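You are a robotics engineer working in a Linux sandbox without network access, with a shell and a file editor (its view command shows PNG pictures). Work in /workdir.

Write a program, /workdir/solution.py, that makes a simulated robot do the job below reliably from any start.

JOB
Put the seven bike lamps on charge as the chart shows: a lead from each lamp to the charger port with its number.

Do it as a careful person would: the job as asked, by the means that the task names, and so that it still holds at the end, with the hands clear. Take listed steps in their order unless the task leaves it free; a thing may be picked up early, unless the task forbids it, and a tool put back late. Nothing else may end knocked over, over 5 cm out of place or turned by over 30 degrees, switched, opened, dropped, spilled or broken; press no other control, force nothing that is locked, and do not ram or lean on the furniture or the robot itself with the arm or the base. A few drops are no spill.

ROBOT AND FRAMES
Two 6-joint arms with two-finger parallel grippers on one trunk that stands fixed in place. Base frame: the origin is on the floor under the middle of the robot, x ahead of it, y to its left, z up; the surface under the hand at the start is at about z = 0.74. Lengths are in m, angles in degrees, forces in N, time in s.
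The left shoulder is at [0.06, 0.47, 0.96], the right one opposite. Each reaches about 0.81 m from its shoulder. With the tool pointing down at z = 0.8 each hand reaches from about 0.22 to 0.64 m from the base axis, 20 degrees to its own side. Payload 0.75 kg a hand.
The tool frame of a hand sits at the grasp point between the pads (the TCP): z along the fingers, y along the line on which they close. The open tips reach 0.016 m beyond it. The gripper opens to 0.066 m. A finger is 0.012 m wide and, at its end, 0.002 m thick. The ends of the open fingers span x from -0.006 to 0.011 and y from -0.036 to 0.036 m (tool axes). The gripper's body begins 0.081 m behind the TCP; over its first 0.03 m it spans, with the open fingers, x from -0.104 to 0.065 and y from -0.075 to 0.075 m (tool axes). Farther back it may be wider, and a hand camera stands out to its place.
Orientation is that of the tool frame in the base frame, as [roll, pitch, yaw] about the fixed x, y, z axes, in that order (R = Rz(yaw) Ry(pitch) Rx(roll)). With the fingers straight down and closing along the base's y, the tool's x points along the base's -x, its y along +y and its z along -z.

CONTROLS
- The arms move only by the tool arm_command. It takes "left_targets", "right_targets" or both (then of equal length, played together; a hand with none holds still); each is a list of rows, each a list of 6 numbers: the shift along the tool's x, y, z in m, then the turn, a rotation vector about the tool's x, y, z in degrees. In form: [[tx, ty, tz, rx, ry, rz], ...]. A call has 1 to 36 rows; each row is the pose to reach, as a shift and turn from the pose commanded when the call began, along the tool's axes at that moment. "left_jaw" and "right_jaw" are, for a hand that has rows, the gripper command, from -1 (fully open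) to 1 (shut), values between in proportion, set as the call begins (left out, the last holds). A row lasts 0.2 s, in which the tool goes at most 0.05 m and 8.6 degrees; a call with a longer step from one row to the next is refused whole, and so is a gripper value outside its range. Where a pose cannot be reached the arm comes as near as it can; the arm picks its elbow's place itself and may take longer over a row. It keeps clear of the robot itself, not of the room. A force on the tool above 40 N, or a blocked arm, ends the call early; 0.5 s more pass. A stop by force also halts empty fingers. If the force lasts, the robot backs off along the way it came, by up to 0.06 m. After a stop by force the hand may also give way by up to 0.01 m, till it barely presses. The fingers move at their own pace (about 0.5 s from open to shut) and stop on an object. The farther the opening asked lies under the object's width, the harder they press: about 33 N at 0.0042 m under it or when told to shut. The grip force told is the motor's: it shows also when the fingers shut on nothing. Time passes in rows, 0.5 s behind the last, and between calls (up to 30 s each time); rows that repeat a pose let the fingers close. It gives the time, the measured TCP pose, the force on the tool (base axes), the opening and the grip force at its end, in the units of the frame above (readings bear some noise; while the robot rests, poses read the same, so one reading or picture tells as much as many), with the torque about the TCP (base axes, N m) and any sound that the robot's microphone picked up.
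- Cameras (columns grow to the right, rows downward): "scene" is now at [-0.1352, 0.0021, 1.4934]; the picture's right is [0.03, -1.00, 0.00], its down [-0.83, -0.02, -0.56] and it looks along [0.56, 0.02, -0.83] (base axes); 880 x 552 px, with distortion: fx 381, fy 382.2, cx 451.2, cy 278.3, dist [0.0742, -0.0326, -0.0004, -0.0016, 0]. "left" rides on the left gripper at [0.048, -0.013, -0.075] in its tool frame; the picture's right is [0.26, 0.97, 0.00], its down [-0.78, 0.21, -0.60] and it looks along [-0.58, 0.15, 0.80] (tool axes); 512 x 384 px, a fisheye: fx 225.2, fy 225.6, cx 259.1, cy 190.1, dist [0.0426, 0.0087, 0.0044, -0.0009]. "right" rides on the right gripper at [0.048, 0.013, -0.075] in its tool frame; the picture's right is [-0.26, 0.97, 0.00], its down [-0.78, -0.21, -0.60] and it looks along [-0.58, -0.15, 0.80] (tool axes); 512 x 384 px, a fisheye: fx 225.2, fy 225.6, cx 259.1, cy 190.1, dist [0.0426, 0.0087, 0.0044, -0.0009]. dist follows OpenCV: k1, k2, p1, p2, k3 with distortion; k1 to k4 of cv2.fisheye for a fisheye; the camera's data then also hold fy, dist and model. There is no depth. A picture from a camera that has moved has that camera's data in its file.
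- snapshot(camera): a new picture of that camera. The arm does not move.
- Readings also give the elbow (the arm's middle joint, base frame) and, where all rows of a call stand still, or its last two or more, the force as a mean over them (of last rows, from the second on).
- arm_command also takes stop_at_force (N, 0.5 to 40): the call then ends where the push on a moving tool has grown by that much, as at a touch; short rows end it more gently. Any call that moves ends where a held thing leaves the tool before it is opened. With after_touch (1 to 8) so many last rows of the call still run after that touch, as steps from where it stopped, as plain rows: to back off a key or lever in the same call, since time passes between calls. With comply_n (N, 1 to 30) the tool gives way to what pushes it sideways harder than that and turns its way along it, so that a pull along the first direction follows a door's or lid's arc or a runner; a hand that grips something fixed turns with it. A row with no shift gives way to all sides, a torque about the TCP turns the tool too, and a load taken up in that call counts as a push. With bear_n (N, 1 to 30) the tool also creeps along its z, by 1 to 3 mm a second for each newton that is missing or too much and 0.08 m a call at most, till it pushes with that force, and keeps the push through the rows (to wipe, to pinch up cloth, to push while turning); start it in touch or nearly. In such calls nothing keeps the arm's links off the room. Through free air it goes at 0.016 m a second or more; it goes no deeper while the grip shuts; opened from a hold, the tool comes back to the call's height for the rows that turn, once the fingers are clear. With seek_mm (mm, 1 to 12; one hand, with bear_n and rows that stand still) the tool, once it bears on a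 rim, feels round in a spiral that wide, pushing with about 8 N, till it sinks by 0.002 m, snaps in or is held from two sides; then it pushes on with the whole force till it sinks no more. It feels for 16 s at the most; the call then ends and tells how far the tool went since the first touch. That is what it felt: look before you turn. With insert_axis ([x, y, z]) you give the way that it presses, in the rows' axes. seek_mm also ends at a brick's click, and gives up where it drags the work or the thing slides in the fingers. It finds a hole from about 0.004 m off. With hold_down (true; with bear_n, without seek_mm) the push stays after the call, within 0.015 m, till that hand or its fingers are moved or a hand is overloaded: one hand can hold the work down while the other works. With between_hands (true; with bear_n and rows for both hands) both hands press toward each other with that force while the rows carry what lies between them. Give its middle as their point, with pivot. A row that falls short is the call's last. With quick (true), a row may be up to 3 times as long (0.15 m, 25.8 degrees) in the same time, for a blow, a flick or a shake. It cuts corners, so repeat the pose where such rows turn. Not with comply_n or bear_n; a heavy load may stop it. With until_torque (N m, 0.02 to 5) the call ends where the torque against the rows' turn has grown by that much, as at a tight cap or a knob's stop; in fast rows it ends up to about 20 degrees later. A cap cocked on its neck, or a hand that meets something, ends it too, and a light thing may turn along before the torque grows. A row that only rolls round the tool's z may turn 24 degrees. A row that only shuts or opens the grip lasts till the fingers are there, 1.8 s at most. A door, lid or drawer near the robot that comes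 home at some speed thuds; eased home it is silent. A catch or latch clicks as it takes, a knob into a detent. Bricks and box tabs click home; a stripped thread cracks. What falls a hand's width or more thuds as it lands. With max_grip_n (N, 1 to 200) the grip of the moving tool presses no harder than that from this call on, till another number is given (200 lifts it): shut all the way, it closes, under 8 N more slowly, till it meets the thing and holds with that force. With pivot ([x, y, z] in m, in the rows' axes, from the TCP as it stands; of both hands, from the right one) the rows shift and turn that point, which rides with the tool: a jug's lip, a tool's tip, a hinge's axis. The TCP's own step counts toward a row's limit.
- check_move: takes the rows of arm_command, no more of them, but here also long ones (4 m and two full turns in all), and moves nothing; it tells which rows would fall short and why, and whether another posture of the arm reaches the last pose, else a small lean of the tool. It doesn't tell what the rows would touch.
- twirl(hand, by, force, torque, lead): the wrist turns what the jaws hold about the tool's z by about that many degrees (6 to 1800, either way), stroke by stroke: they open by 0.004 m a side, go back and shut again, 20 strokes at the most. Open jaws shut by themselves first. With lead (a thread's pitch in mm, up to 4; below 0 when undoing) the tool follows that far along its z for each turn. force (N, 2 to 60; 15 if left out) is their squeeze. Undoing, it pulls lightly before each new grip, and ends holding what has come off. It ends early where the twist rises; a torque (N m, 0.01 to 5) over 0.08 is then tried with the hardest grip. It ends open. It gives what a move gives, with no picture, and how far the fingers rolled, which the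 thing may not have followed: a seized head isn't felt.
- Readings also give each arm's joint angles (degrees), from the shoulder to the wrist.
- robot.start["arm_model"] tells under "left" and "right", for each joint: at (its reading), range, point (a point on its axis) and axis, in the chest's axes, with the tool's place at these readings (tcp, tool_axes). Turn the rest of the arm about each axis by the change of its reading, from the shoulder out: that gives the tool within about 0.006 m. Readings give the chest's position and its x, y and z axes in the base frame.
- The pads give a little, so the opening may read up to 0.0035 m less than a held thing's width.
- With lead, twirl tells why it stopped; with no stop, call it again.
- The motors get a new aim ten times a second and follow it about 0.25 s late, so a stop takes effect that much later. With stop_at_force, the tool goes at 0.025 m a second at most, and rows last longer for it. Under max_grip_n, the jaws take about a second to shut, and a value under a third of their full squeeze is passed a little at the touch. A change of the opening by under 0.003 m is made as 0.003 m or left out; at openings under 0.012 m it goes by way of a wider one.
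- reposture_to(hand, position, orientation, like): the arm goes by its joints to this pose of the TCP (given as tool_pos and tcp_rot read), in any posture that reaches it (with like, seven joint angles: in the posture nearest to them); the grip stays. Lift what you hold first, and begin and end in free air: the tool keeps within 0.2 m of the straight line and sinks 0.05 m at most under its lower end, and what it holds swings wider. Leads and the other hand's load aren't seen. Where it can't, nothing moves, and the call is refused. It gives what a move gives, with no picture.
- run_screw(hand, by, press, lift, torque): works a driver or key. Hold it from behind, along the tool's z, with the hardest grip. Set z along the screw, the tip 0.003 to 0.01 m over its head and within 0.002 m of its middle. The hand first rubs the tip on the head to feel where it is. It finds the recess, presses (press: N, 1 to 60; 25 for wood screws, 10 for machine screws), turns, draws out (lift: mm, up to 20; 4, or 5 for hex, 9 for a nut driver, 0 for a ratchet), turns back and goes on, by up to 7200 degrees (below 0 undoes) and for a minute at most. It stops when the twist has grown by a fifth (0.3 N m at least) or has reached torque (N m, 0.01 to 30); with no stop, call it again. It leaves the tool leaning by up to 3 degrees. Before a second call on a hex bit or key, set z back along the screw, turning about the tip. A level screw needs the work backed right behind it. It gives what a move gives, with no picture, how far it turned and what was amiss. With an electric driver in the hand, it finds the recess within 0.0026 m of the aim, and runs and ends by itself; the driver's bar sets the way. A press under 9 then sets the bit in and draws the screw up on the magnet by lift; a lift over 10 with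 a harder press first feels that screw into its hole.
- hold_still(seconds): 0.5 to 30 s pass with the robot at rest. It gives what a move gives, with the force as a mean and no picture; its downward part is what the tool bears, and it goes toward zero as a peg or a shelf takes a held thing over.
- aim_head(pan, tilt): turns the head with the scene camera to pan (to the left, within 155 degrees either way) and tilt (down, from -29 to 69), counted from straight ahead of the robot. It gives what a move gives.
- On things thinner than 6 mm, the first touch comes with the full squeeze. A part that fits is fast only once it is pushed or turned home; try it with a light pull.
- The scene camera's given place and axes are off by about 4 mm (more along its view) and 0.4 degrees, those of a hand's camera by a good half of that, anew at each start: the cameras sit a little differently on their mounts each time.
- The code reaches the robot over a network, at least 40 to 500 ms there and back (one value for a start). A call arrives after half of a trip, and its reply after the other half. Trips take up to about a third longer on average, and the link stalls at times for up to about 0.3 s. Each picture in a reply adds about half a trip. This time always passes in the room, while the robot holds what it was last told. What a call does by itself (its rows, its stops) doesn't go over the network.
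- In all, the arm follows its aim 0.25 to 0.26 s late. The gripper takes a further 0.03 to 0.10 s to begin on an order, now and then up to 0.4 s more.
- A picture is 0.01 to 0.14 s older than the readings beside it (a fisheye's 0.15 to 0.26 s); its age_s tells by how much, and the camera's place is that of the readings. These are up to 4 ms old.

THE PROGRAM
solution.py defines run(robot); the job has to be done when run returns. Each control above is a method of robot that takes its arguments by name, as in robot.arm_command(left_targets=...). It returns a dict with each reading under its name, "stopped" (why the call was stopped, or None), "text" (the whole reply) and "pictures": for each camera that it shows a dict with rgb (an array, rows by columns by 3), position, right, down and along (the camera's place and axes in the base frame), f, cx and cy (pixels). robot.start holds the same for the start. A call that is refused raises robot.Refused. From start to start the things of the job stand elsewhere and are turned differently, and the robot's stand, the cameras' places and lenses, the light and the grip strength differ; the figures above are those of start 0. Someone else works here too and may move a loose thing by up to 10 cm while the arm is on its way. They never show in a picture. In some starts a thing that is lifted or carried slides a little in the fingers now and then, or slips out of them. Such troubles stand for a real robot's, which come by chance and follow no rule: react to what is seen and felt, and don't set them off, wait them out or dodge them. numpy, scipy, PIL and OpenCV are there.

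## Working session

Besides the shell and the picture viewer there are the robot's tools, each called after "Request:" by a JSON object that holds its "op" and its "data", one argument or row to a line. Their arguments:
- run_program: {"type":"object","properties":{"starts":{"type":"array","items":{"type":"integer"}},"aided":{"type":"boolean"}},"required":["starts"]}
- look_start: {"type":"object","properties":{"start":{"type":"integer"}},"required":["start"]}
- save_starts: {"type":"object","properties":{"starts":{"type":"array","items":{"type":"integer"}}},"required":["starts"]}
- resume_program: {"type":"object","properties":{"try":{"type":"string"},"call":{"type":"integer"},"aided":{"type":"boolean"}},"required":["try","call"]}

Start 0 reads:
time: 0.0
left_tool_pos: [0.353, 0.2224, 1.0095]
left_tcp_rot: [179.4, -0.7, 179.8]
left_wrist_force: [0.3, 0.0, 0.0]
left_torque: [0.01, 0.01, 0.05]
left_finger_gap: 0.066
left_grip_force: 0.0
left_joint angles: [40.2, 5.9, 0.0, 92.4, 0.0, 82.6, 39.9]
left_elbow: [0.1292, 0.412, 1.252]
right_tool_pos: [0.339, -0.0938, 0.9731]
right_tcp_rot: [-179.3, -0.5, -179.8]
right_wrist_force: [-0.1, -0.1, -0.3]
right_torque: [-0.02, 0.0, 0.02]
right_finger_gap: 0.066
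right_grip_force: 0.2
right_joint angles: [53.4, 23.5, 0.0, 73.9, 0.0, 83.5, 53.2]
right_elbow: [0.164, -0.33, 1.211]
chest position: [-0.0001, 0.0, 0.9599]
chest axes: [[1.0, -0.0002, 0.0], [0.0002, 1.0, 0.0], [0.0, 0.0, 1.0]]
head pan, tilt: [1.6, 55.9]
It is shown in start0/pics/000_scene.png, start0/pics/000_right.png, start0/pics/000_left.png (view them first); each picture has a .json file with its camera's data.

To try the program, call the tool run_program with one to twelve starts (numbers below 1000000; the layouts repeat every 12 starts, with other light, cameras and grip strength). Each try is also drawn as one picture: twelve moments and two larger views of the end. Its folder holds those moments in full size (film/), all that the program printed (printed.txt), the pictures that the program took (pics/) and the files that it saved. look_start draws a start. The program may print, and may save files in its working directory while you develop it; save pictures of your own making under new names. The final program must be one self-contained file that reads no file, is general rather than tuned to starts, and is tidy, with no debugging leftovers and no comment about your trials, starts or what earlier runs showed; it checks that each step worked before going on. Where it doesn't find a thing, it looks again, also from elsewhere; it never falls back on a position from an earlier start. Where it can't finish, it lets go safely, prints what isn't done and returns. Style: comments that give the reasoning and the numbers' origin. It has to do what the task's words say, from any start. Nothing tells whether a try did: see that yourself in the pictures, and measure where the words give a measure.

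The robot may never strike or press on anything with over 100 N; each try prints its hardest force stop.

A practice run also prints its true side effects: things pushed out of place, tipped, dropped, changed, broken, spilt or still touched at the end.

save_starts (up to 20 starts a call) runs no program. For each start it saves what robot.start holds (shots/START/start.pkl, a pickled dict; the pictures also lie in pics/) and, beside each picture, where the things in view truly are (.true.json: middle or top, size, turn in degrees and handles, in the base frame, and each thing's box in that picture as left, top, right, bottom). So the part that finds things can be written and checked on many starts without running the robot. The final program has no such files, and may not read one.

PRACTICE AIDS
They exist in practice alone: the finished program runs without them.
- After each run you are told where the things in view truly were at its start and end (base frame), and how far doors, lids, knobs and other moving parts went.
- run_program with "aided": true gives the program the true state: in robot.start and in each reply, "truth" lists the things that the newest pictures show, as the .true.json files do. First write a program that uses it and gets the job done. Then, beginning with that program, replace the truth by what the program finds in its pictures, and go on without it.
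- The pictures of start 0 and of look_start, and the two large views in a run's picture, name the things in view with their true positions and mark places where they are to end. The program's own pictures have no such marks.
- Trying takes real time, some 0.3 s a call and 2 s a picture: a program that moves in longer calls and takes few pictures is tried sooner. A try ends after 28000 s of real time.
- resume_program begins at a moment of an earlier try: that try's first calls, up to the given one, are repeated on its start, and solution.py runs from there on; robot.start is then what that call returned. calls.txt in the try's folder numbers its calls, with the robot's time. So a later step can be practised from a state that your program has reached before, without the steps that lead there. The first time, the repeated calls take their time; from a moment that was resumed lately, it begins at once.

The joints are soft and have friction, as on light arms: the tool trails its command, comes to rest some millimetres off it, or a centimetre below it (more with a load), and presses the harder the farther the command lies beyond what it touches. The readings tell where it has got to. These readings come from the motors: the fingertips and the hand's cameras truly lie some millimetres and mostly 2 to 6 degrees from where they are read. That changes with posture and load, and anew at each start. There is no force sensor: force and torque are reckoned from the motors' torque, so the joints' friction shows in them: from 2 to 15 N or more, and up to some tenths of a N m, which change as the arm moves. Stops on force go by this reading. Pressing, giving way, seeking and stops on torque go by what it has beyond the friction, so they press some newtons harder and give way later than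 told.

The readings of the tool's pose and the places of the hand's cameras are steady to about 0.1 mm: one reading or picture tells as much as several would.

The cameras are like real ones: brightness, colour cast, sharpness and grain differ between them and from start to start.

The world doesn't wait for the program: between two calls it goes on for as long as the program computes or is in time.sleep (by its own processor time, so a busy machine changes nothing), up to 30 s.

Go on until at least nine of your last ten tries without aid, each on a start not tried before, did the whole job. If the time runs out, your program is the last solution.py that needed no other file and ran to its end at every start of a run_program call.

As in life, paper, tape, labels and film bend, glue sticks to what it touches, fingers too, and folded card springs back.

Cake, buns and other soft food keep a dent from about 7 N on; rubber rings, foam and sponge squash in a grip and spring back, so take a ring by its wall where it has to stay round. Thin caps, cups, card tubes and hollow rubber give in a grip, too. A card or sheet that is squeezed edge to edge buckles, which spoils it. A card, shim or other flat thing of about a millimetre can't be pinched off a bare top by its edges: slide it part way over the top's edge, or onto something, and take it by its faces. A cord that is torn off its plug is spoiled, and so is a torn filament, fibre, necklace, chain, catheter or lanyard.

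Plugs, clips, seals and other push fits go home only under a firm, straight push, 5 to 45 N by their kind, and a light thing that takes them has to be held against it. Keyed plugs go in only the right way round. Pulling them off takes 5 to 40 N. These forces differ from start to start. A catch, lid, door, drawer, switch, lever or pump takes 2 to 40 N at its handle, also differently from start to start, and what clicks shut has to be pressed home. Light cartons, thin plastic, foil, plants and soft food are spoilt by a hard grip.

```bash
cd /workdir; ls -laR . | head -50; cat start0/pics/*.json; nproc; free -g; python3 -c "import sys,cv2,scipy,numpy;print(sys.version,cv2.__version__,scipy.__version__,numpy.__version__)"; pip list 2>/dev/null
```

```text
.:
total 16
drwxr-xr-x  4 agent agent 4096 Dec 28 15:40 .
drwxr-xr-x 22 root  root  4096 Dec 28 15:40 ..
drwxr-xr-x  2 agent agent 4096 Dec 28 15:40 pics
drwxr-xr-x  3 agent agent 4096 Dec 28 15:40 start0

./pics:
total 8
drwxr-xr-x 2 agent agent 4096 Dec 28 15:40 .
drwxr-xr-x 4 agent agent 4096 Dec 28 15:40 ..

./start0:
total 12
drwxr-xr-x 3 agent agent 4096 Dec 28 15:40 .
drwxr-xr-x 4 agent agent 4096 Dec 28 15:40 ..
drwxr-xr-x 2 agent agent 4096 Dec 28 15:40 pics

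./start0/pics:
total 1376
drwxr-xr-x 2 agent agent   4096 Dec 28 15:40 .
drwxr-xr-x 3 agent agent   4096 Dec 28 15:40 ..
-rw-r--r-- 1 agent agent    274 Jan  1  1970 000_left.json
-rw-r--r-- 1 agent agent 312208 Jan  1  1970 000_left.png
-rw-r--r-- 1 agent agent    277 Jan  1  1970 000_right.json
-rw-r--r-- 1 agent agent 307521 Jan  1  1970 000_right.png
-rw-r--r-- 1 agent agent    278 Jan  1  1970 000_scene.json
-rw-r--r-- 1 agent agent 761517 Jan  1  1970 000_scene.png
{"position": [0.3065, 0.2093, 1.0849], "right": [-0.2535, 0.9672, 0.0139], "down": [0.7833, 0.1968, 0.5898], "along": [0.5677, 0.1604, -0.8075], "f": 225.2, "cx": 259.1, "cy": 190.1, "fy": 225.6, "dist": [0.0426, 0.0087, 0.0044, -0.0009], "model": "fisheye", "age_s": 0.245}{"position": [0.2923, -0.0814, 1.0483], "right": [0.2516, 0.9678, -0.0132], "down": [0.7824, -0.1954, 0.5913], "along": [0.5696, -0.1591, -0.8064], "f": 225.2, "cx": 259.1, "cy": 190.1, "fy": 225.6, "dist": [0.0426, 0.0087, 0.0044, -0.0009], "model": "fisheye", "age_s": 0.232}{"position": [-0.1352, 0.0021, 1.4934], "right": [0.0285, -0.9996, 0.0], "down": [-0.8278, -0.0236, -0.5605], "along": [0.5602, 0.016, -0.8282], "f": 381.0, "cx": 451.2, "cy": 278.3, "fy": 382.2, "dist": [0.0742, -0.0326, -0.0004, -0.0016, 0], "model": "radial", "age_s": 0.084}2
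               total        used        free      shared  buff/cache   available
Mem:               3           0           3           0           0           3
Swap:              0           0           0
3.13.15 (main, Aug  5 2026, 12:25:43) [GCC 15.3.0] 4.12.0 1.16.1 2.3.5
```

View /workdir/start0/pics/000_scene.png

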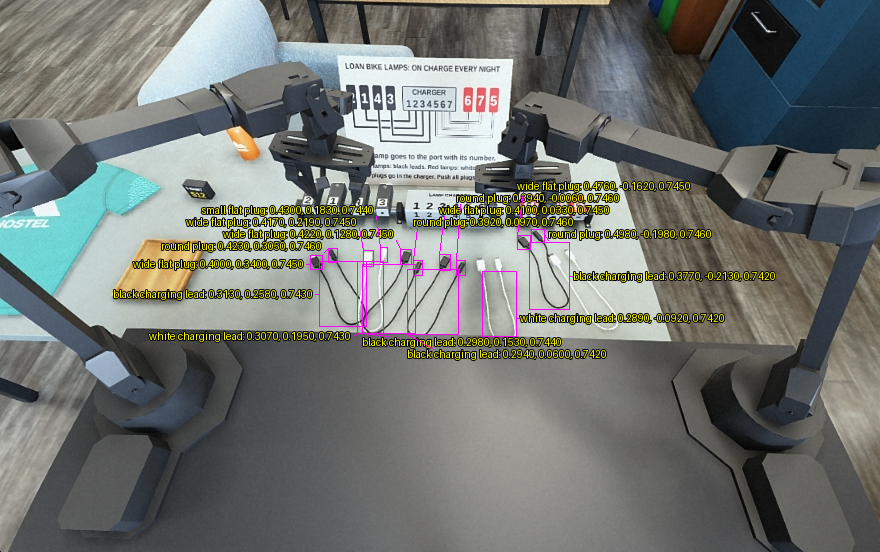

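View /workdir/start0/pics/000_right.png

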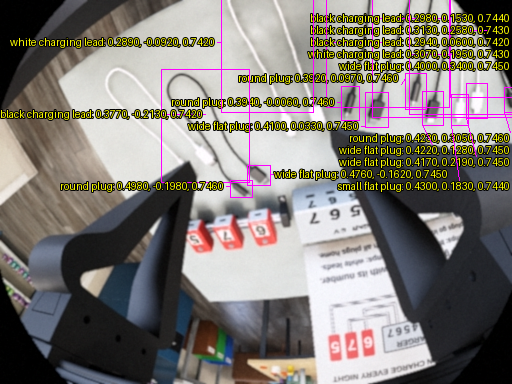

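View /workdir/start0/pics/000_left.png

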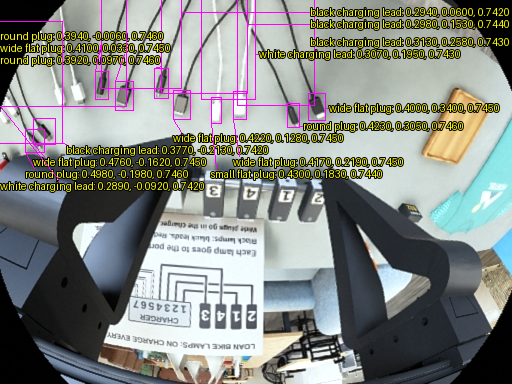

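Request:
{"op": "save_starts", "data": {
  "starts": [0,1,2,3,4,5,6,7,8,9,10,11]
}}

```text
shots/0: start.pkl, pics/000_scene.true.json, pics/000_right.true.json, pics/000_left.true.json
shots/1: start.pkl, pics/000_scene.true.json, pics/000_right.true.json, pics/000_left.true.json
shots/2: start.pkl, pics/000_scene.true.json, pics/000_right.true.json, pics/000_left.true.json
shots/3: start.pkl, pics/000_scene.true.json, pics/000_right.true.json, pics/000_left.true.json
shots/4: start.pkl, pics/000_scene.true.json, pics/000_right.true.json, pics/000_left.true.json
shots/5: start.pkl, pics/000_scene.true.json, pics/000_right.true.json, pics/000_left.true.json
shots/6: start.pkl, pics/000_scene.true.json, pics/000_right.true.json, pics/000_left.true.json
shots/7: start.pkl, pics/000_scene.true.json, pics/000_right.true.json, pics/000_left.true.json
shots/8: start.pkl, pics/000_scene.true.json, pics/000_right.true.json, pics/000_left.true.json
shots/9: start.pkl, pics/000_scene.true.json, pics/000_right.true.json, pics/000_left.true.json
shots/10: start.pkl, pics/000_scene.true.json, pics/000_right.true.json, pics/000_left.true.json
shots/11: start.pkl, pics/000_scene.true.json, pics/000_right.true.json, pics/000_left.true.json
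```

```bash
cd /workdir; ls shots/0 shots/0/pics; python3 -c "
import json,pickle
d=json.load(open('shots/0/pics/000_scene.true.json'))
print(type(d))
for t in (d if isinstance(d,list) else d.items()): print(t)
s=pickle.load(open('shots/0/start.pkl','rb'))
for k,v in s.items():
    if k!='pictures': print(k,':',v)
print({k:{a:(b.shape if a=='rgb' else b) for a,b in v.items()} for k,v in s['pictures'].items()})
"
```

```text
shots/0:
pics
start.pkl

shots/0/pics:
000_left.json
000_left.png
000_left.true.json
000_right.json
000_right.png
000_right.true.json
000_scene.json
000_scene.png
000_scene.true.json
<class 'dict'>
('time_s', 0.0)
('things', [{'name': 'black charging lead', 'centre': [0.313, 0.258, 0.743], 'corners': [[0.406, 0.293, 0.746], [0.384, 0.328, 0.745], [0.239, 0.233, 0.746], [0.257, 0.203, 0.744]], 'top_z': 0.746, 'box': [319, 261, 366, 326]}, {'name': 'wide flat plug', 'centre': [0.4, 0.34, 0.745], 'size': [0.018, 0.01, 0.045], 'yaw': -54.0, 'tilt': 90, 'foot_top_z': [0.74, 0.75], 'box': [310, 255, 322, 269]}, {'name': 'round plug', 'centre': [0.423, 0.305, 0.746], 'size': [0.012, 0.011, 0.046], 'yaw': -57.0, 'tilt': 90, 'foot_top_z': [0.74, 0.751], 'box': [328, 248, 337, 262]}, {'name': 'black charging lead', 'centre': [0.298, 0.153, 0.744], 'corners': [[0.402, 0.133, 0.745], [0.235, 0.201, 0.747], [0.22, 0.173, 0.744], [0.372, 0.103, 0.746]], 'top_z': 0.747, 'box': [362, 264, 415, 333]}, {'name': 'wide flat plug', 'centre': [0.422, 0.128, 0.745], 'size': [0.018, 0.01, 0.045], 'yaw': -103.0, 'tilt': 90, 'foot_top_z': [0.74, 0.75], 'box': [400, 249, 411, 264]}, {'name': 'round plug', 'centre': [0.392, 0.097, 0.746], 'size': [0.012, 0.011, 0.046], 'yaw': -106.0, 'tilt': 90, 'foot_top_z': [0.74, 0.751], 'box': [413, 260, 422, 275]}, {'name': 'black charging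 lead', 'centre': [0.294, 0.06, 0.742], 'corners': [[0.391, 0.041, 0.745], [0.23, 0.106, 0.742], [0.216, 0.074, 0.742], [0.375, 0.003, 0.746]], 'top_z': 0.746, 'box': [407, 269, 458, 334]}, {'name': 'wide flat plug', 'centre': [0.41, 0.033, 0.745], 'size': [0.018, 0.01, 0.045], 'yaw': -113.0, 'tilt': 90, 'foot_top_z': [0.74, 0.75], 'box': [439, 254, 450, 270]}, {'name': 'round plug', 'centre': [0.394, -0.006, 0.746], 'size': [0.012, 0.011, 0.046], 'yaw': -113.0, 'tilt': 90, 'foot_top_z': [0.74, 0.751], 'box': [456, 260, 465, 275]}, {'name': 'black charging lead', 'centre': [0.377, -0.213, 0.742], 'corners': [[0.48, -0.208, 0.746], [0.459, -0.172, 0.745], [0.297, -0.214, 0.742], [0.304, -0.245, 0.742]], 'top_z': 0.746, 'box': [529, 242, 569, 309]}, {'name': 'wide flat plug', 'centre': [0.476, -0.162, 0.745], 'size': [0.018, 0.01, 0.045], 'yaw': -59.0, 'tilt': 90, 'foot_top_z': [0.74, 0.75], 'box': [517, 235, 530, 249]}, {'name': 'round plug', 'centre': [0.498, -0.198, 0.746], 'size': [0.012, 0.011, 0.046], 'yaw': -59.0, 'tilt': 90, 'foot_top_z': [0.74, 0.751], 'box': [531, 229, 544, 242]}, {'name': 'white charging lead', 'centre': [0.307, 0.195, 0.743], 'corners': [[0.41, 0.184, 0.744], [0.397, 0.218, 0.745], [0.229, 0.202, 0.742], [0.233, 0.168, 0.742]], 'top_z': 0.745, 'box': [357, 261, 383, 333]}, {'name': 'wide flat plug', 'centre': [0.417, 0.219, 0.745], 'size': [0.018, 0.01, 0.045], 'yaw': -88.0, 'tilt': 90, 'foot_top_z': [0.74, 0.75], 'box': [363, 250, 373, 266]}, {'name': 'small flat plug', 'centre': [0.43, 0.183, 0.744], 'size': [0.013, 0.009, 0.042], 'yaw': -93.0, 'tilt': 90, 'foot_top_z': [0.74, 0.749], 'box': [380, 247, 387, 262]}, {'name': 'white charging lead', 'centre': [0.289, -0.092, 0.742], 'corners': [[0.388, -0.099, 0.744], [0.382, -0.057, 0.745], [0.211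, -0.086, 0.742], [0.215, -0.121, 0.742]], 'top_z': 0.745, 'box': [482, 271, 516, 336]}])
stopped : None
text : time: 0.0
left_tool_pos: [0.353, 0.2224, 1.0095]
left_tcp_rot: [179.4, -0.7, 179.8]
left_wrist_force: [0.3, 0.0, 0.0]
left_torque: [0.01, 0.01, 0.05]
left_finger_gap: 0.066
left_grip_force: 0.0
left_joint angles: [40.2, 5.9, 0.0, 92.4, 0.0, 82.6, 39.9]
left_elbow: [0.1292, 0.412, 1.252]
right_tool_pos: [0.339, -0.0938, 0.9731]
right_tcp_rot: [-179.3, -0.5, -179.8]
right_wrist_force: [-0.1, -0.1, -0.3]
right_torque: [-0.02, 0.0, 0.02]
right_finger_gap: 0.066
right_grip_force: 0.2
right_joint angles: [53.4, 23.5, 0.0, 73.9, 0.0, 83.5, 53.2]
right_elbow: [0.164, -0.33, 1.211]
chest position: [-0.0001, 0.0, 0.9599]
chest axes: [[1.0, -0.0002, 0.0], [0.0002, 1.0, 0.0], [0.0, 0.0, 1.0]]
head pan, tilt: [1.6, 55.9]
time : 0.0
left_tool_pos : [0.353, 0.2224, 1.0095]
left_tcp_rot : [179.4, -0.7, 179.8]
left_wrist_force : [0.3, 0.0, 0.0]
left_torque : [0.01, 0.01, 0.05]
left_finger_gap : 0.066
left_grip_force : 0.0
left_joint angles : [40.2, 5.9, 0.0, 92.4, 0.0, 82.6, 39.9]
left_elbow : [0.1292, 0.412, 1.252]
right_tool_pos : [0.339, -0.0938, 0.9731]
right_tcp_rot : [-179.3, -0.5, -179.8]
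right_wrist_force : [-0.1, -0.1, -0.3]
right_torque : [-0.02, 0.0, 0.02]
right_finger_gap : 0.066
right_grip_force : 0.2
right_joint angles : [53.4, 23.5, 0.0, 73.9, 0.0, 83.5, 53.2]
right_elbow : [0.164, -0.33, 1.211]
chest position : [-0.0001, 0.0, 0.9599]
chest axes : [[1.0, -0.0002, 0.0], [0.0002, 1.0, 0.0], [0.0, 0.0, 1.0]]
head pan, tilt : [1.6, 55.9]
arm_model : {'left': {'at': [40.17, 5.9, 0.0, 92.37, 0.02, 82.62, 39.9], 'range': [[-175.0, 175.0], [-104.0, 70.0], [0.0, 0.0], [2.0, 178.0], [-175.0, 175.0], [-105.0, 126.0], [-175.0, 175.0]], 'point': [[0.06, 0.47, -0.048], [0.06, 0.47, 0.0], [0.06, 0.47, 0.0], [0.1288, 0.4119, 0.2923], [0.28, 0.2842, 0.2635], [0.3557, 0.2204, 0.2492], [0.3544, 0.2214, 0.1444]], 'axis': [[0.0, 0.0, -1.0], [0.6451, 0.7641, 0.0], [0.0, 0.0, 0.0], [0.6451, 0.7641, 0.0], [-0.7562, 0.6384, 0.1438], [0.645, 0.7641, -0.0004], [0.0122, -0.0097, 0.9999]], 'slides': [False, False, False, False, False, False, False], 'tcp': [0.3533, 0.2223, 0.0494], 'tool_axes': [[-0.9999, 0.0038, 0.0114], [0.0039, 0.9999, 0.0097], [-0.0114, 0.0097, -0.9999]]}, 'right': {'at': [53.42, 23.48, 0.0, 73.92, 0.04, 83.53, 53.18], 'range': [[-175.0, 175.0], [-104.0, 70.0], [0.0, 0.0], [2.0, 178.0], [-175.0, 175.0], [-105.0, 126.0], [-175.0, 175.0]], 'point': [[0.06, -0.47, -0.0481], [0.06, -0.47, 0.0], [0.06, -0.47, 0.0], [0.1638, -0.3301, 0.2514], [0.282, -0.1709, 0.2257], [0.3411, -0.0912, 0.2128], [0.34, -0.0926, 0.108]], 'axis': [[0.0, 0.0, 1.0], [-0.803, 0.596, 0.0], [0.0, 0.0, 0.0], [-0.803, 0.596, 0.0], [0.591, 0.7963, -0.1288], [-0.803, 0.596, 0.0007], [-0.0102, -0.0127, -0.9999]], 'slides': [False, False, False, False, False, False, False], 'tcp': [0.3391, -0.0938, 0.0131], 'tool_axes': [[-1.0, -0.0032, 0.0095], [-0.0033, 0.9999, -0.0126], [-0.0094, -0.0127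, -0.9999]]}}
{'scene': {'position': array([-0.1352,  0.0021,  1.4934]), 'right': array([ 0.0285, -0.9996,  0.    ]), 'down': array([-0.8278, -0.0236, -0.5605]), 'along': array([ 0.5602,  0.016 , -0.8282]), 'f': 381.0, 'cx': 451.2, 'cy': 278.3, 'fy': 382.2, 'dist': array([ 0.0742, -0.0326, -0.0004, -0.0016,  0.    ]), 'model': 'radial', 'age_s': 0.084, 'rgb': (552, 880, 3)}, 'right': {'position': array([ 0.2923, -0.0814,  1.0483]), 'right': array([ 0.2516,  0.9678, -0.0132]), 'down': array([ 0.7824, -0.1954,  0.5913]), 'along': array([ 0.5696, -0.1591, -0.8064]), 'f': 225.2, 'cx': 259.1, 'cy': 190.1, 'fy': 225.6, 'dist': array([ 0.0426,  0.0087,  0.0044, -0.0009]), 'model': 'fisheye', 'age_s': 0.232, 'rgb': (384, 512, 3)}, 'left': {'position': array([0.3065, 0.2093, 1.0849]), 'right': array([-0.2535,  0.9672,  0.0139]), 'down': array([0.7833, 0.1968, 0.5898]), 'along': array([ 0.5677,  0.1604, -0.8075]), 'f': 225.2, 'cx': 259.1, 'cy': 190.1, 'fy': 225.6, 'dist': array([ 0.0426,  0.0087,  0.0044, -0.0009]), 'model': 'fisheye', 'age_s': 0.245, 'rgb': (384, 512, 3)}}
```

```bash
cd /workdir; python3 -c "
import json,pickle
for s in range(12):
  print('start',s)
  seen=set()
  for c in ['scene','left','right']:
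    d=json.load(open(f'shots/{s}/pics/000_{c}.true.json'))
    if s==0: print(d.keys(), len(d['things']))
    for t in d['things']:
        k=(t['name'],tuple(t['centre']))
        if k in seen: continue
        seen.add(k)
        if s<2 or 'lead' not in t['name'] and 'plug' not in t['name']: print('  ',c,{a:b for a,b in t.items() if a not in('box',)})
  print(len(seen))
"
python3 -c "
from PIL import Image
import pickle
for s in range(12):
    d=pickle.load(open(f'/workdir/shots/{s}/start.pkl','rb'))
    for c in d['pictures']:
        Image.fromarray(d['pictures'][c]['rgb']).save(f'/workdir/shots/{s}/{c}.png')
im=Image.open('/workdir/shots/0/scene.png').crop((260,40,660,350)).resize((1600,1240),Image.LANCZOS).save('/tmp/a.png')
"
```

```text
start 0
dict_keys(['time_s', 'things']) 16
   scene {'name': 'black charging lead', 'centre': [0.313, 0.258, 0.743], 'corners': [[0.406, 0.293, 0.746], [0.384, 0.328, 0.745], [0.239, 0.233, 0.746], [0.257, 0.203, 0.744]], 'top_z': 0.746}
   scene {'name': 'wide flat plug', 'centre': [0.4, 0.34, 0.745], 'size': [0.018, 0.01, 0.045], 'yaw': -54.0, 'tilt': 90, 'foot_top_z': [0.74, 0.75]}
   scene {'name': 'round plug', 'centre': [0.423, 0.305, 0.746], 'size': [0.012, 0.011, 0.046], 'yaw': -57.0, 'tilt': 90, 'foot_top_z': [0.74, 0.751]}
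   scene {'name': 'black charging lead', 'centre': [0.298, 0.153, 0.744], 'corners': [[0.402, 0.133, 0.745], [0.235, 0.201, 0.747], [0.22, 0.173, 0.744], [0.372, 0.103, 0.746]], 'top_z': 0.747}
   scene {'name': 'wide flat plug', 'centre': [0.422, 0.128, 0.745], 'size': [0.018, 0.01, 0.045], 'yaw': -103.0, 'tilt': 90, 'foot_top_z': [0.74, 0.75]}
   scene {'name': 'round plug', 'centre': [0.392, 0.097, 0.746], 'size': [0.012, 0.011, 0.046], 'yaw': -106.0, 'tilt': 90, 'foot_top_z': [0.74, 0.751]}
   scene {'name': 'black charging lead', 'centre': [0.294, 0.06, 0.742], 'corners': [[0.391, 0.041, 0.745], [0.23, 0.106, 0.742], [0.216, 0.074, 0.742], [0.375, 0.003, 0.746]], 'top_z': 0.746}
   scene {'name': 'wide flat plug', 'centre': [0.41, 0.033, 0.745], 'size': [0.018, 0.01, 0.045], 'yaw': -113.0, 'tilt': 90, 'foot_top_z': [0.74, 0.75]}
   scene {'name': 'round plug', 'centre': [0.394, -0.006, 0.746], 'size': [0.012, 0.011, 0.046], 'yaw': -113.0, 'tilt': 90, 'foot_top_z': [0.74, 0.751]}
   scene {'name': 'black charging lead', 'centre': [0.377, -0.213, 0.742], 'corners': [[0.48, -0.208, 0.746], [0.459, -0.172, 0.745], [0.297, -0.214, 0.742], [0.304, -0.245, 0.742]], 'top_z': 0.746}
   scene {'name': 'wide flat plug', 'centre': [0.476, -0.162, 0.745], 'size': [0.018, 0.01, 0.045], 'yaw': -59.0, 'tilt': 90, 'foot_top_z': [0.74, 0.75]}
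   scene {'name': 'round plug', 'centre': [0.498, -0.198, 0.746], 'size': [0.012, 0.011, 0.046], 'yaw': -59.0, 'tilt': 90, 'foot_top_z': [0.74, 0.751]}
   scene {'name': 'white charging lead', 'centre': [0.307, 0.195, 0.743], 'corners': [[0.41, 0.184, 0.744], [0.397, 0.218, 0.745], [0.229, 0.202, 0.742], [0.233, 0.168, 0.742]], 'top_z': 0.745}
   scene {'name': 'wide flat plug', 'centre': [0.417, 0.219, 0.745], 'size': [0.018, 0.01, 0.045], 'yaw': -88.0, 'tilt': 90, 'foot_top_z': [0.74, 0.75]}
   scene {'name': 'small flat plug', 'centre': [0.43, 0.183, 0.744], 'size': [0.013, 0.009, 0.042], 'yaw': -93.0, 'tilt': 90, 'foot_top_z': [0.74, 0.749]}
   scene {'name': 'white charging lead', 'centre': [0.289, -0.092, 0.742], 'corners': [[0.388, -0.099, 0.744], [0.382, -0.057, 0.745], [0.211, -0.086, 0.742], [0.215, -0.121, 0.742]], 'top_z': 0.745}
dict_keys(['time_s', 'things']) 16
dict_keys(['time_s', 'things']) 16
16
start 1
   scene {'name': 'black charging lead', 'centre': [0.311, 0.365, 0.743], 'corners': [[0.425, 0.359, 0.745], [0.248, 0.409, 0.742], [0.236, 0.373, 0.742], [0.379, 0.323, 0.746]], 'top_z': 0.746}
   scene {'name': 'wide flat plug', 'centre': [0.446, 0.357, 0.745], 'size': [0.018, 0.01, 0.045], 'yaw': -96.0, 'tilt': 90, 'foot_top_z': [0.74, 0.75]}
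   scene {'name': 'round plug', 'centre': [0.399, 0.323, 0.746], 'size': [0.012, 0.011, 0.046], 'yaw': -90.0, 'tilt': 89, 'foot_top_z': [0.74, 0.752]}
   scene {'name': 'black charging lead', 'centre': [0.344, 0.08, 0.742], 'corners': [[0.436, 0.116, 0.746], [0.413, 0.151, 0.745], [0.27, 0.052, 0.742], [0.289, 0.022, 0.742]], 'top_z': 0.746}
   scene {'name': 'wide flat plug', 'centre': [0.43, 0.162, 0.745], 'size': [0.018, 0.01, 0.045], 'yaw': -57.0, 'tilt': 90, 'foot_top_z': [0.74, 0.75]}
   scene {'name': 'round plug', 'centre': [0.453, 0.127, 0.746], 'size': [0.012, 0.011, 0.046], 'yaw': -57.0, 'tilt': 90, 'foot_top_z': [0.74, 0.751]}
   scene {'name': 'black charging lead', 'centre': [0.293, -0.023, 0.743], 'corners': [[0.379, -0.006, 0.746], [0.384, 0.031, 0.745], [0.215, -0.032, 0.742], [0.222, -0.063, 0.744]], 'top_z': 0.746}
   scene {'name': 'wide flat plug', 'centre': [0.403, 0.04, 0.745], 'size': [0.018, 0.01, 0.045], 'yaw': -66.0, 'tilt': 90, 'foot_top_z': [0.74, 0.75]}
   scene {'name': 'round plug', 'centre': [0.398, 0.003, 0.746], 'size': [0.012, 0.011, 0.046], 'yaw': -62.0, 'tilt': 90, 'foot_top_z': [0.74, 0.751]}
   scene {'name': 'black charging lead', 'centre': [0.343, -0.2, 0.742], 'corners': [[0.442, -0.179, 0.746], [0.42, -0.143, 0.745], [0.265, -0.211, 0.742], [0.277, -0.244, 0.742]], 'top_z': 0.746}
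   scene {'name': 'wide flat plug', 'centre': [0.437, -0.132, 0.745], 'size': [0.018, 0.01, 0.045], 'yaw': -58.0, 'tilt': 90, 'foot_top_z': [0.74, 0.75]}
   scene {'name': 'round plug', 'centre': [0.46, -0.168, 0.746], 'size': [0.012, 0.011, 0.046], 'yaw': -58.0, 'tilt': 90, 'foot_top_z': [0.74, 0.751]}
   scene {'name': 'white charging lead', 'centre': [0.358, 0.284, 0.742], 'corners': [[0.455, 0.269, 0.745], [0.292, 0.327, 0.742], [0.279, 0.294, 0.742], [0.442, 0.231, 0.744]], 'top_z': 0.745}
   scene {'name': 'wide flat plug', 'centre': [0.474, 0.262, 0.745], 'size': [0.018, 0.01, 0.045], 'yaw': -108.0, 'tilt': 90, 'foot_top_z': [0.74, 0.75]}
   scene {'name': 'small flat plug', 'centre': [0.459, 0.224, 0.744], 'size': [0.013, 0.009, 0.042], 'yaw': -114.0, 'tilt': 90, 'foot_top_z': [0.74, 0.749]}
   scene {'name': 'white charging lead', 'centre': [0.328, -0.073, 0.742], 'corners': [[0.425, -0.089, 0.744], [0.423, -0.052, 0.745], [0.251, -0.057, 0.742], [0.251, -0.092, 0.742]], 'top_z': 0.745}
16
start 2
16
start 3
16
start 4
16
start 5
16
start 6
16
start 7
16
start 8
16
start 9
16
start 10
16
start 11
16
```

View /tmp/a.png

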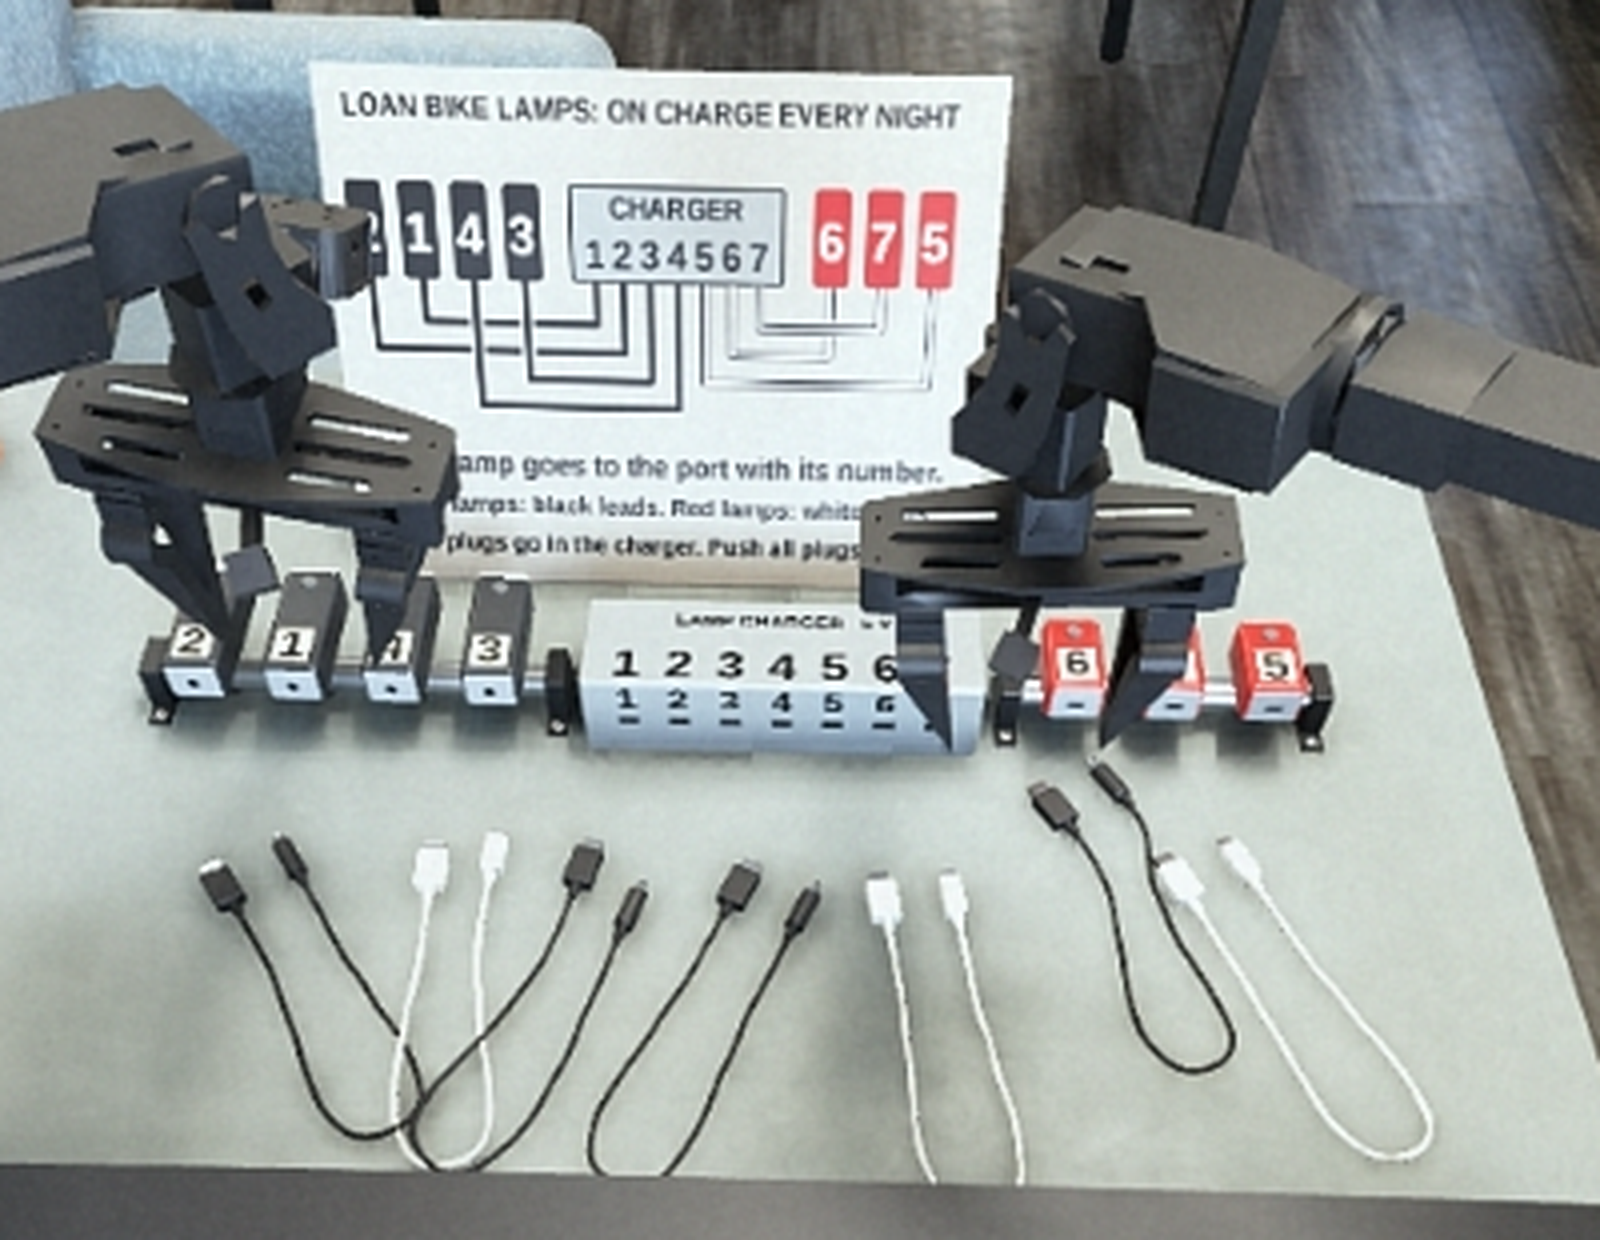

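```bash
cd /workdir; python3 -c "
from PIL import Image
for k in range(3):
  W=Image.new('RGB',(1760,1104))
  for i in range(4):
    s=k*4+i
    W.paste(Image.open(f'/workdir/shots/{s}/scene.png'),((i%2)*880,(i//2)*552))
  W.save(f'/tmp/m{k}.png')
"; for s in 0 1 2 3 4 5 6 7 8 9 10 11; do cat shots/$s/pics/000_scene.json; echo; done
```

```text
{"position": [-0.1352, 0.0021, 1.4934], "right": [0.0285, -0.9996, 0.0], "down": [-0.8278, -0.0236, -0.5605], "along": [0.5602, 0.016, -0.8282], "f": 381.0, "cx": 451.2, "cy": 278.3, "fy": 382.2, "dist": [0.0742, -0.0326, -0.0004, -0.0016, 0], "model": "radial", "age_s": 0.084}
{"position": [-0.13, 0.0203, 1.5038], "right": [0.2541, -0.9672, 0.0], "down": [-0.7196, -0.1891, -0.6682], "along": [0.6462, 0.1698, -0.744], "f": 380.4, "cx": 451.2, "cy": 278.3, "fy": 381.6, "dist": [0.0742, -0.0326, -0.0004, -0.0016, 0], "model": "radial", "age_s": 0.099}
{"position": [-0.1333, -0.0112, 1.4968], "right": [-0.1504, -0.9886, 0.0], "down": [-0.793, 0.1207, -0.5971], "along": [0.5903, -0.0898, -0.8022], "f": 420.7, "cx": 451.2, "cy": 278.3, "fy": 422.0, "dist": [0.0742, -0.0326, -0.0004, -0.0016, 0], "model": "radial", "age_s": 0.116}
{"position": [-0.1423, -0.0085, 1.4865], "right": [-0.1301, -0.9915, 0.0], "down": [-0.8726, 0.1145, -0.4749], "along": [0.4708, -0.0618, -0.88], "f": 403.3, "cx": 451.2, "cy": 278.3, "fy": 404.5, "dist": [0.0742, -0.0326, -0.0004, -0.0016, 0], "model": "radial", "age_s": 0.025}
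{"position": [-0.1409, -0.0187, 1.4899], "right": [-0.2726, -0.9621, 0.0], "down": [-0.8227, 0.2331, -0.5184], "along": [0.4988, -0.1413, -0.8551], "f": 344.1, "cx": 451.2, "cy": 278.3, "fy": 345.1, "dist": [0.0742, -0.0326, -0.0004, -0.0016, 0], "model": "radial", "age_s": 0.034}
{"position": [-0.1279, -0.0014, 1.5031], "right": [-0.0177, -0.9998, 0.0], "down": [-0.7497, 0.0133, -0.6616], "along": [0.6615, -0.0117, -0.7498], "f": 380.5, "cx": 451.2, "cy": 278.3, "fy": 381.7, "dist": [0.0742, -0.0326, -0.0004, -0.0016, 0], "model": "radial", "age_s": 0.111}
{"position": [-0.1355, 0.0016, 1.493], "right": [0.0226, -0.9997, 0.0], "down": [-0.8312, -0.0188, -0.5557], "along": [0.5555, 0.0126, -0.8314], "f": 361.1, "cx": 451.2, "cy": 278.3, "fy": 362.2, "dist": [0.0742, -0.0326, -0.0004, -0.0016, 0], "model": "radial", "age_s": 0.04}
{"position": [-0.1334, 0.0059, 1.4959], "right": [0.0785, -0.9969, 0.0], "down": [-0.8062, -0.0635, -0.5882], "along": [0.5864, 0.0462, -0.8087], "f": 377.1, "cx": 451.2, "cy": 278.3, "fy": 378.2, "dist": [0.0742, -0.0326, -0.0004, -0.0016, 0], "model": "radial", "age_s": 0.034}
{"position": [-0.1301, -0.0075, 1.5005], "right": [-0.0971, -0.9953, 0.0], "down": [-0.7685, 0.075, -0.6354], "along": [0.6324, -0.0617, -0.7721], "f": 380.8, "cx": 451.2, "cy": 278.3, "fy": 382.0, "dist": [0.0742, -0.0326, -0.0004, -0.0016, 0], "model": "radial", "age_s": 0.029}
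{"position": [-0.1266, 0.0034, 1.5052], "right": [0.0422, -0.9991, 0.0], "down": [-0.7318, -0.0309, -0.6808], "along": [0.6802, 0.0288, -0.7324], "f": 391.7, "cx": 451.2, "cy": 278.3, "fy": 392.9, "dist": [0.0742, -0.0326, -0.0004, -0.0016, 0], "model": "radial", "age_s": 0.03}
{"position": [-0.1351, -0.0001, 1.4935], "right": [-0.0011, -1.0, 0.0], "down": [-0.8277, 0.0009, -0.5611], "along": [0.5611, -0.0006, -0.8277], "f": 352.1, "cx": 451.2, "cy": 278.3, "fy": 353.1, "dist": [0.0742, -0.0326, -0.0004, -0.0016, 0], "model": "radial", "age_s": 0.049}
{"position": [-0.1346, -0.0062, 1.4944], "right": [-0.085, -0.9964, 0.0], "down": [-0.8174, 0.0697, -0.5719], "along": [0.5698, -0.0486, -0.8203], "f": 376.0, "cx": 451.2, "cy": 278.3, "fy": 377.2, "dist": [0.0742, -0.0326, -0.0004, -0.0016, 0], "model": "radial", "age_s": 0.037}
```

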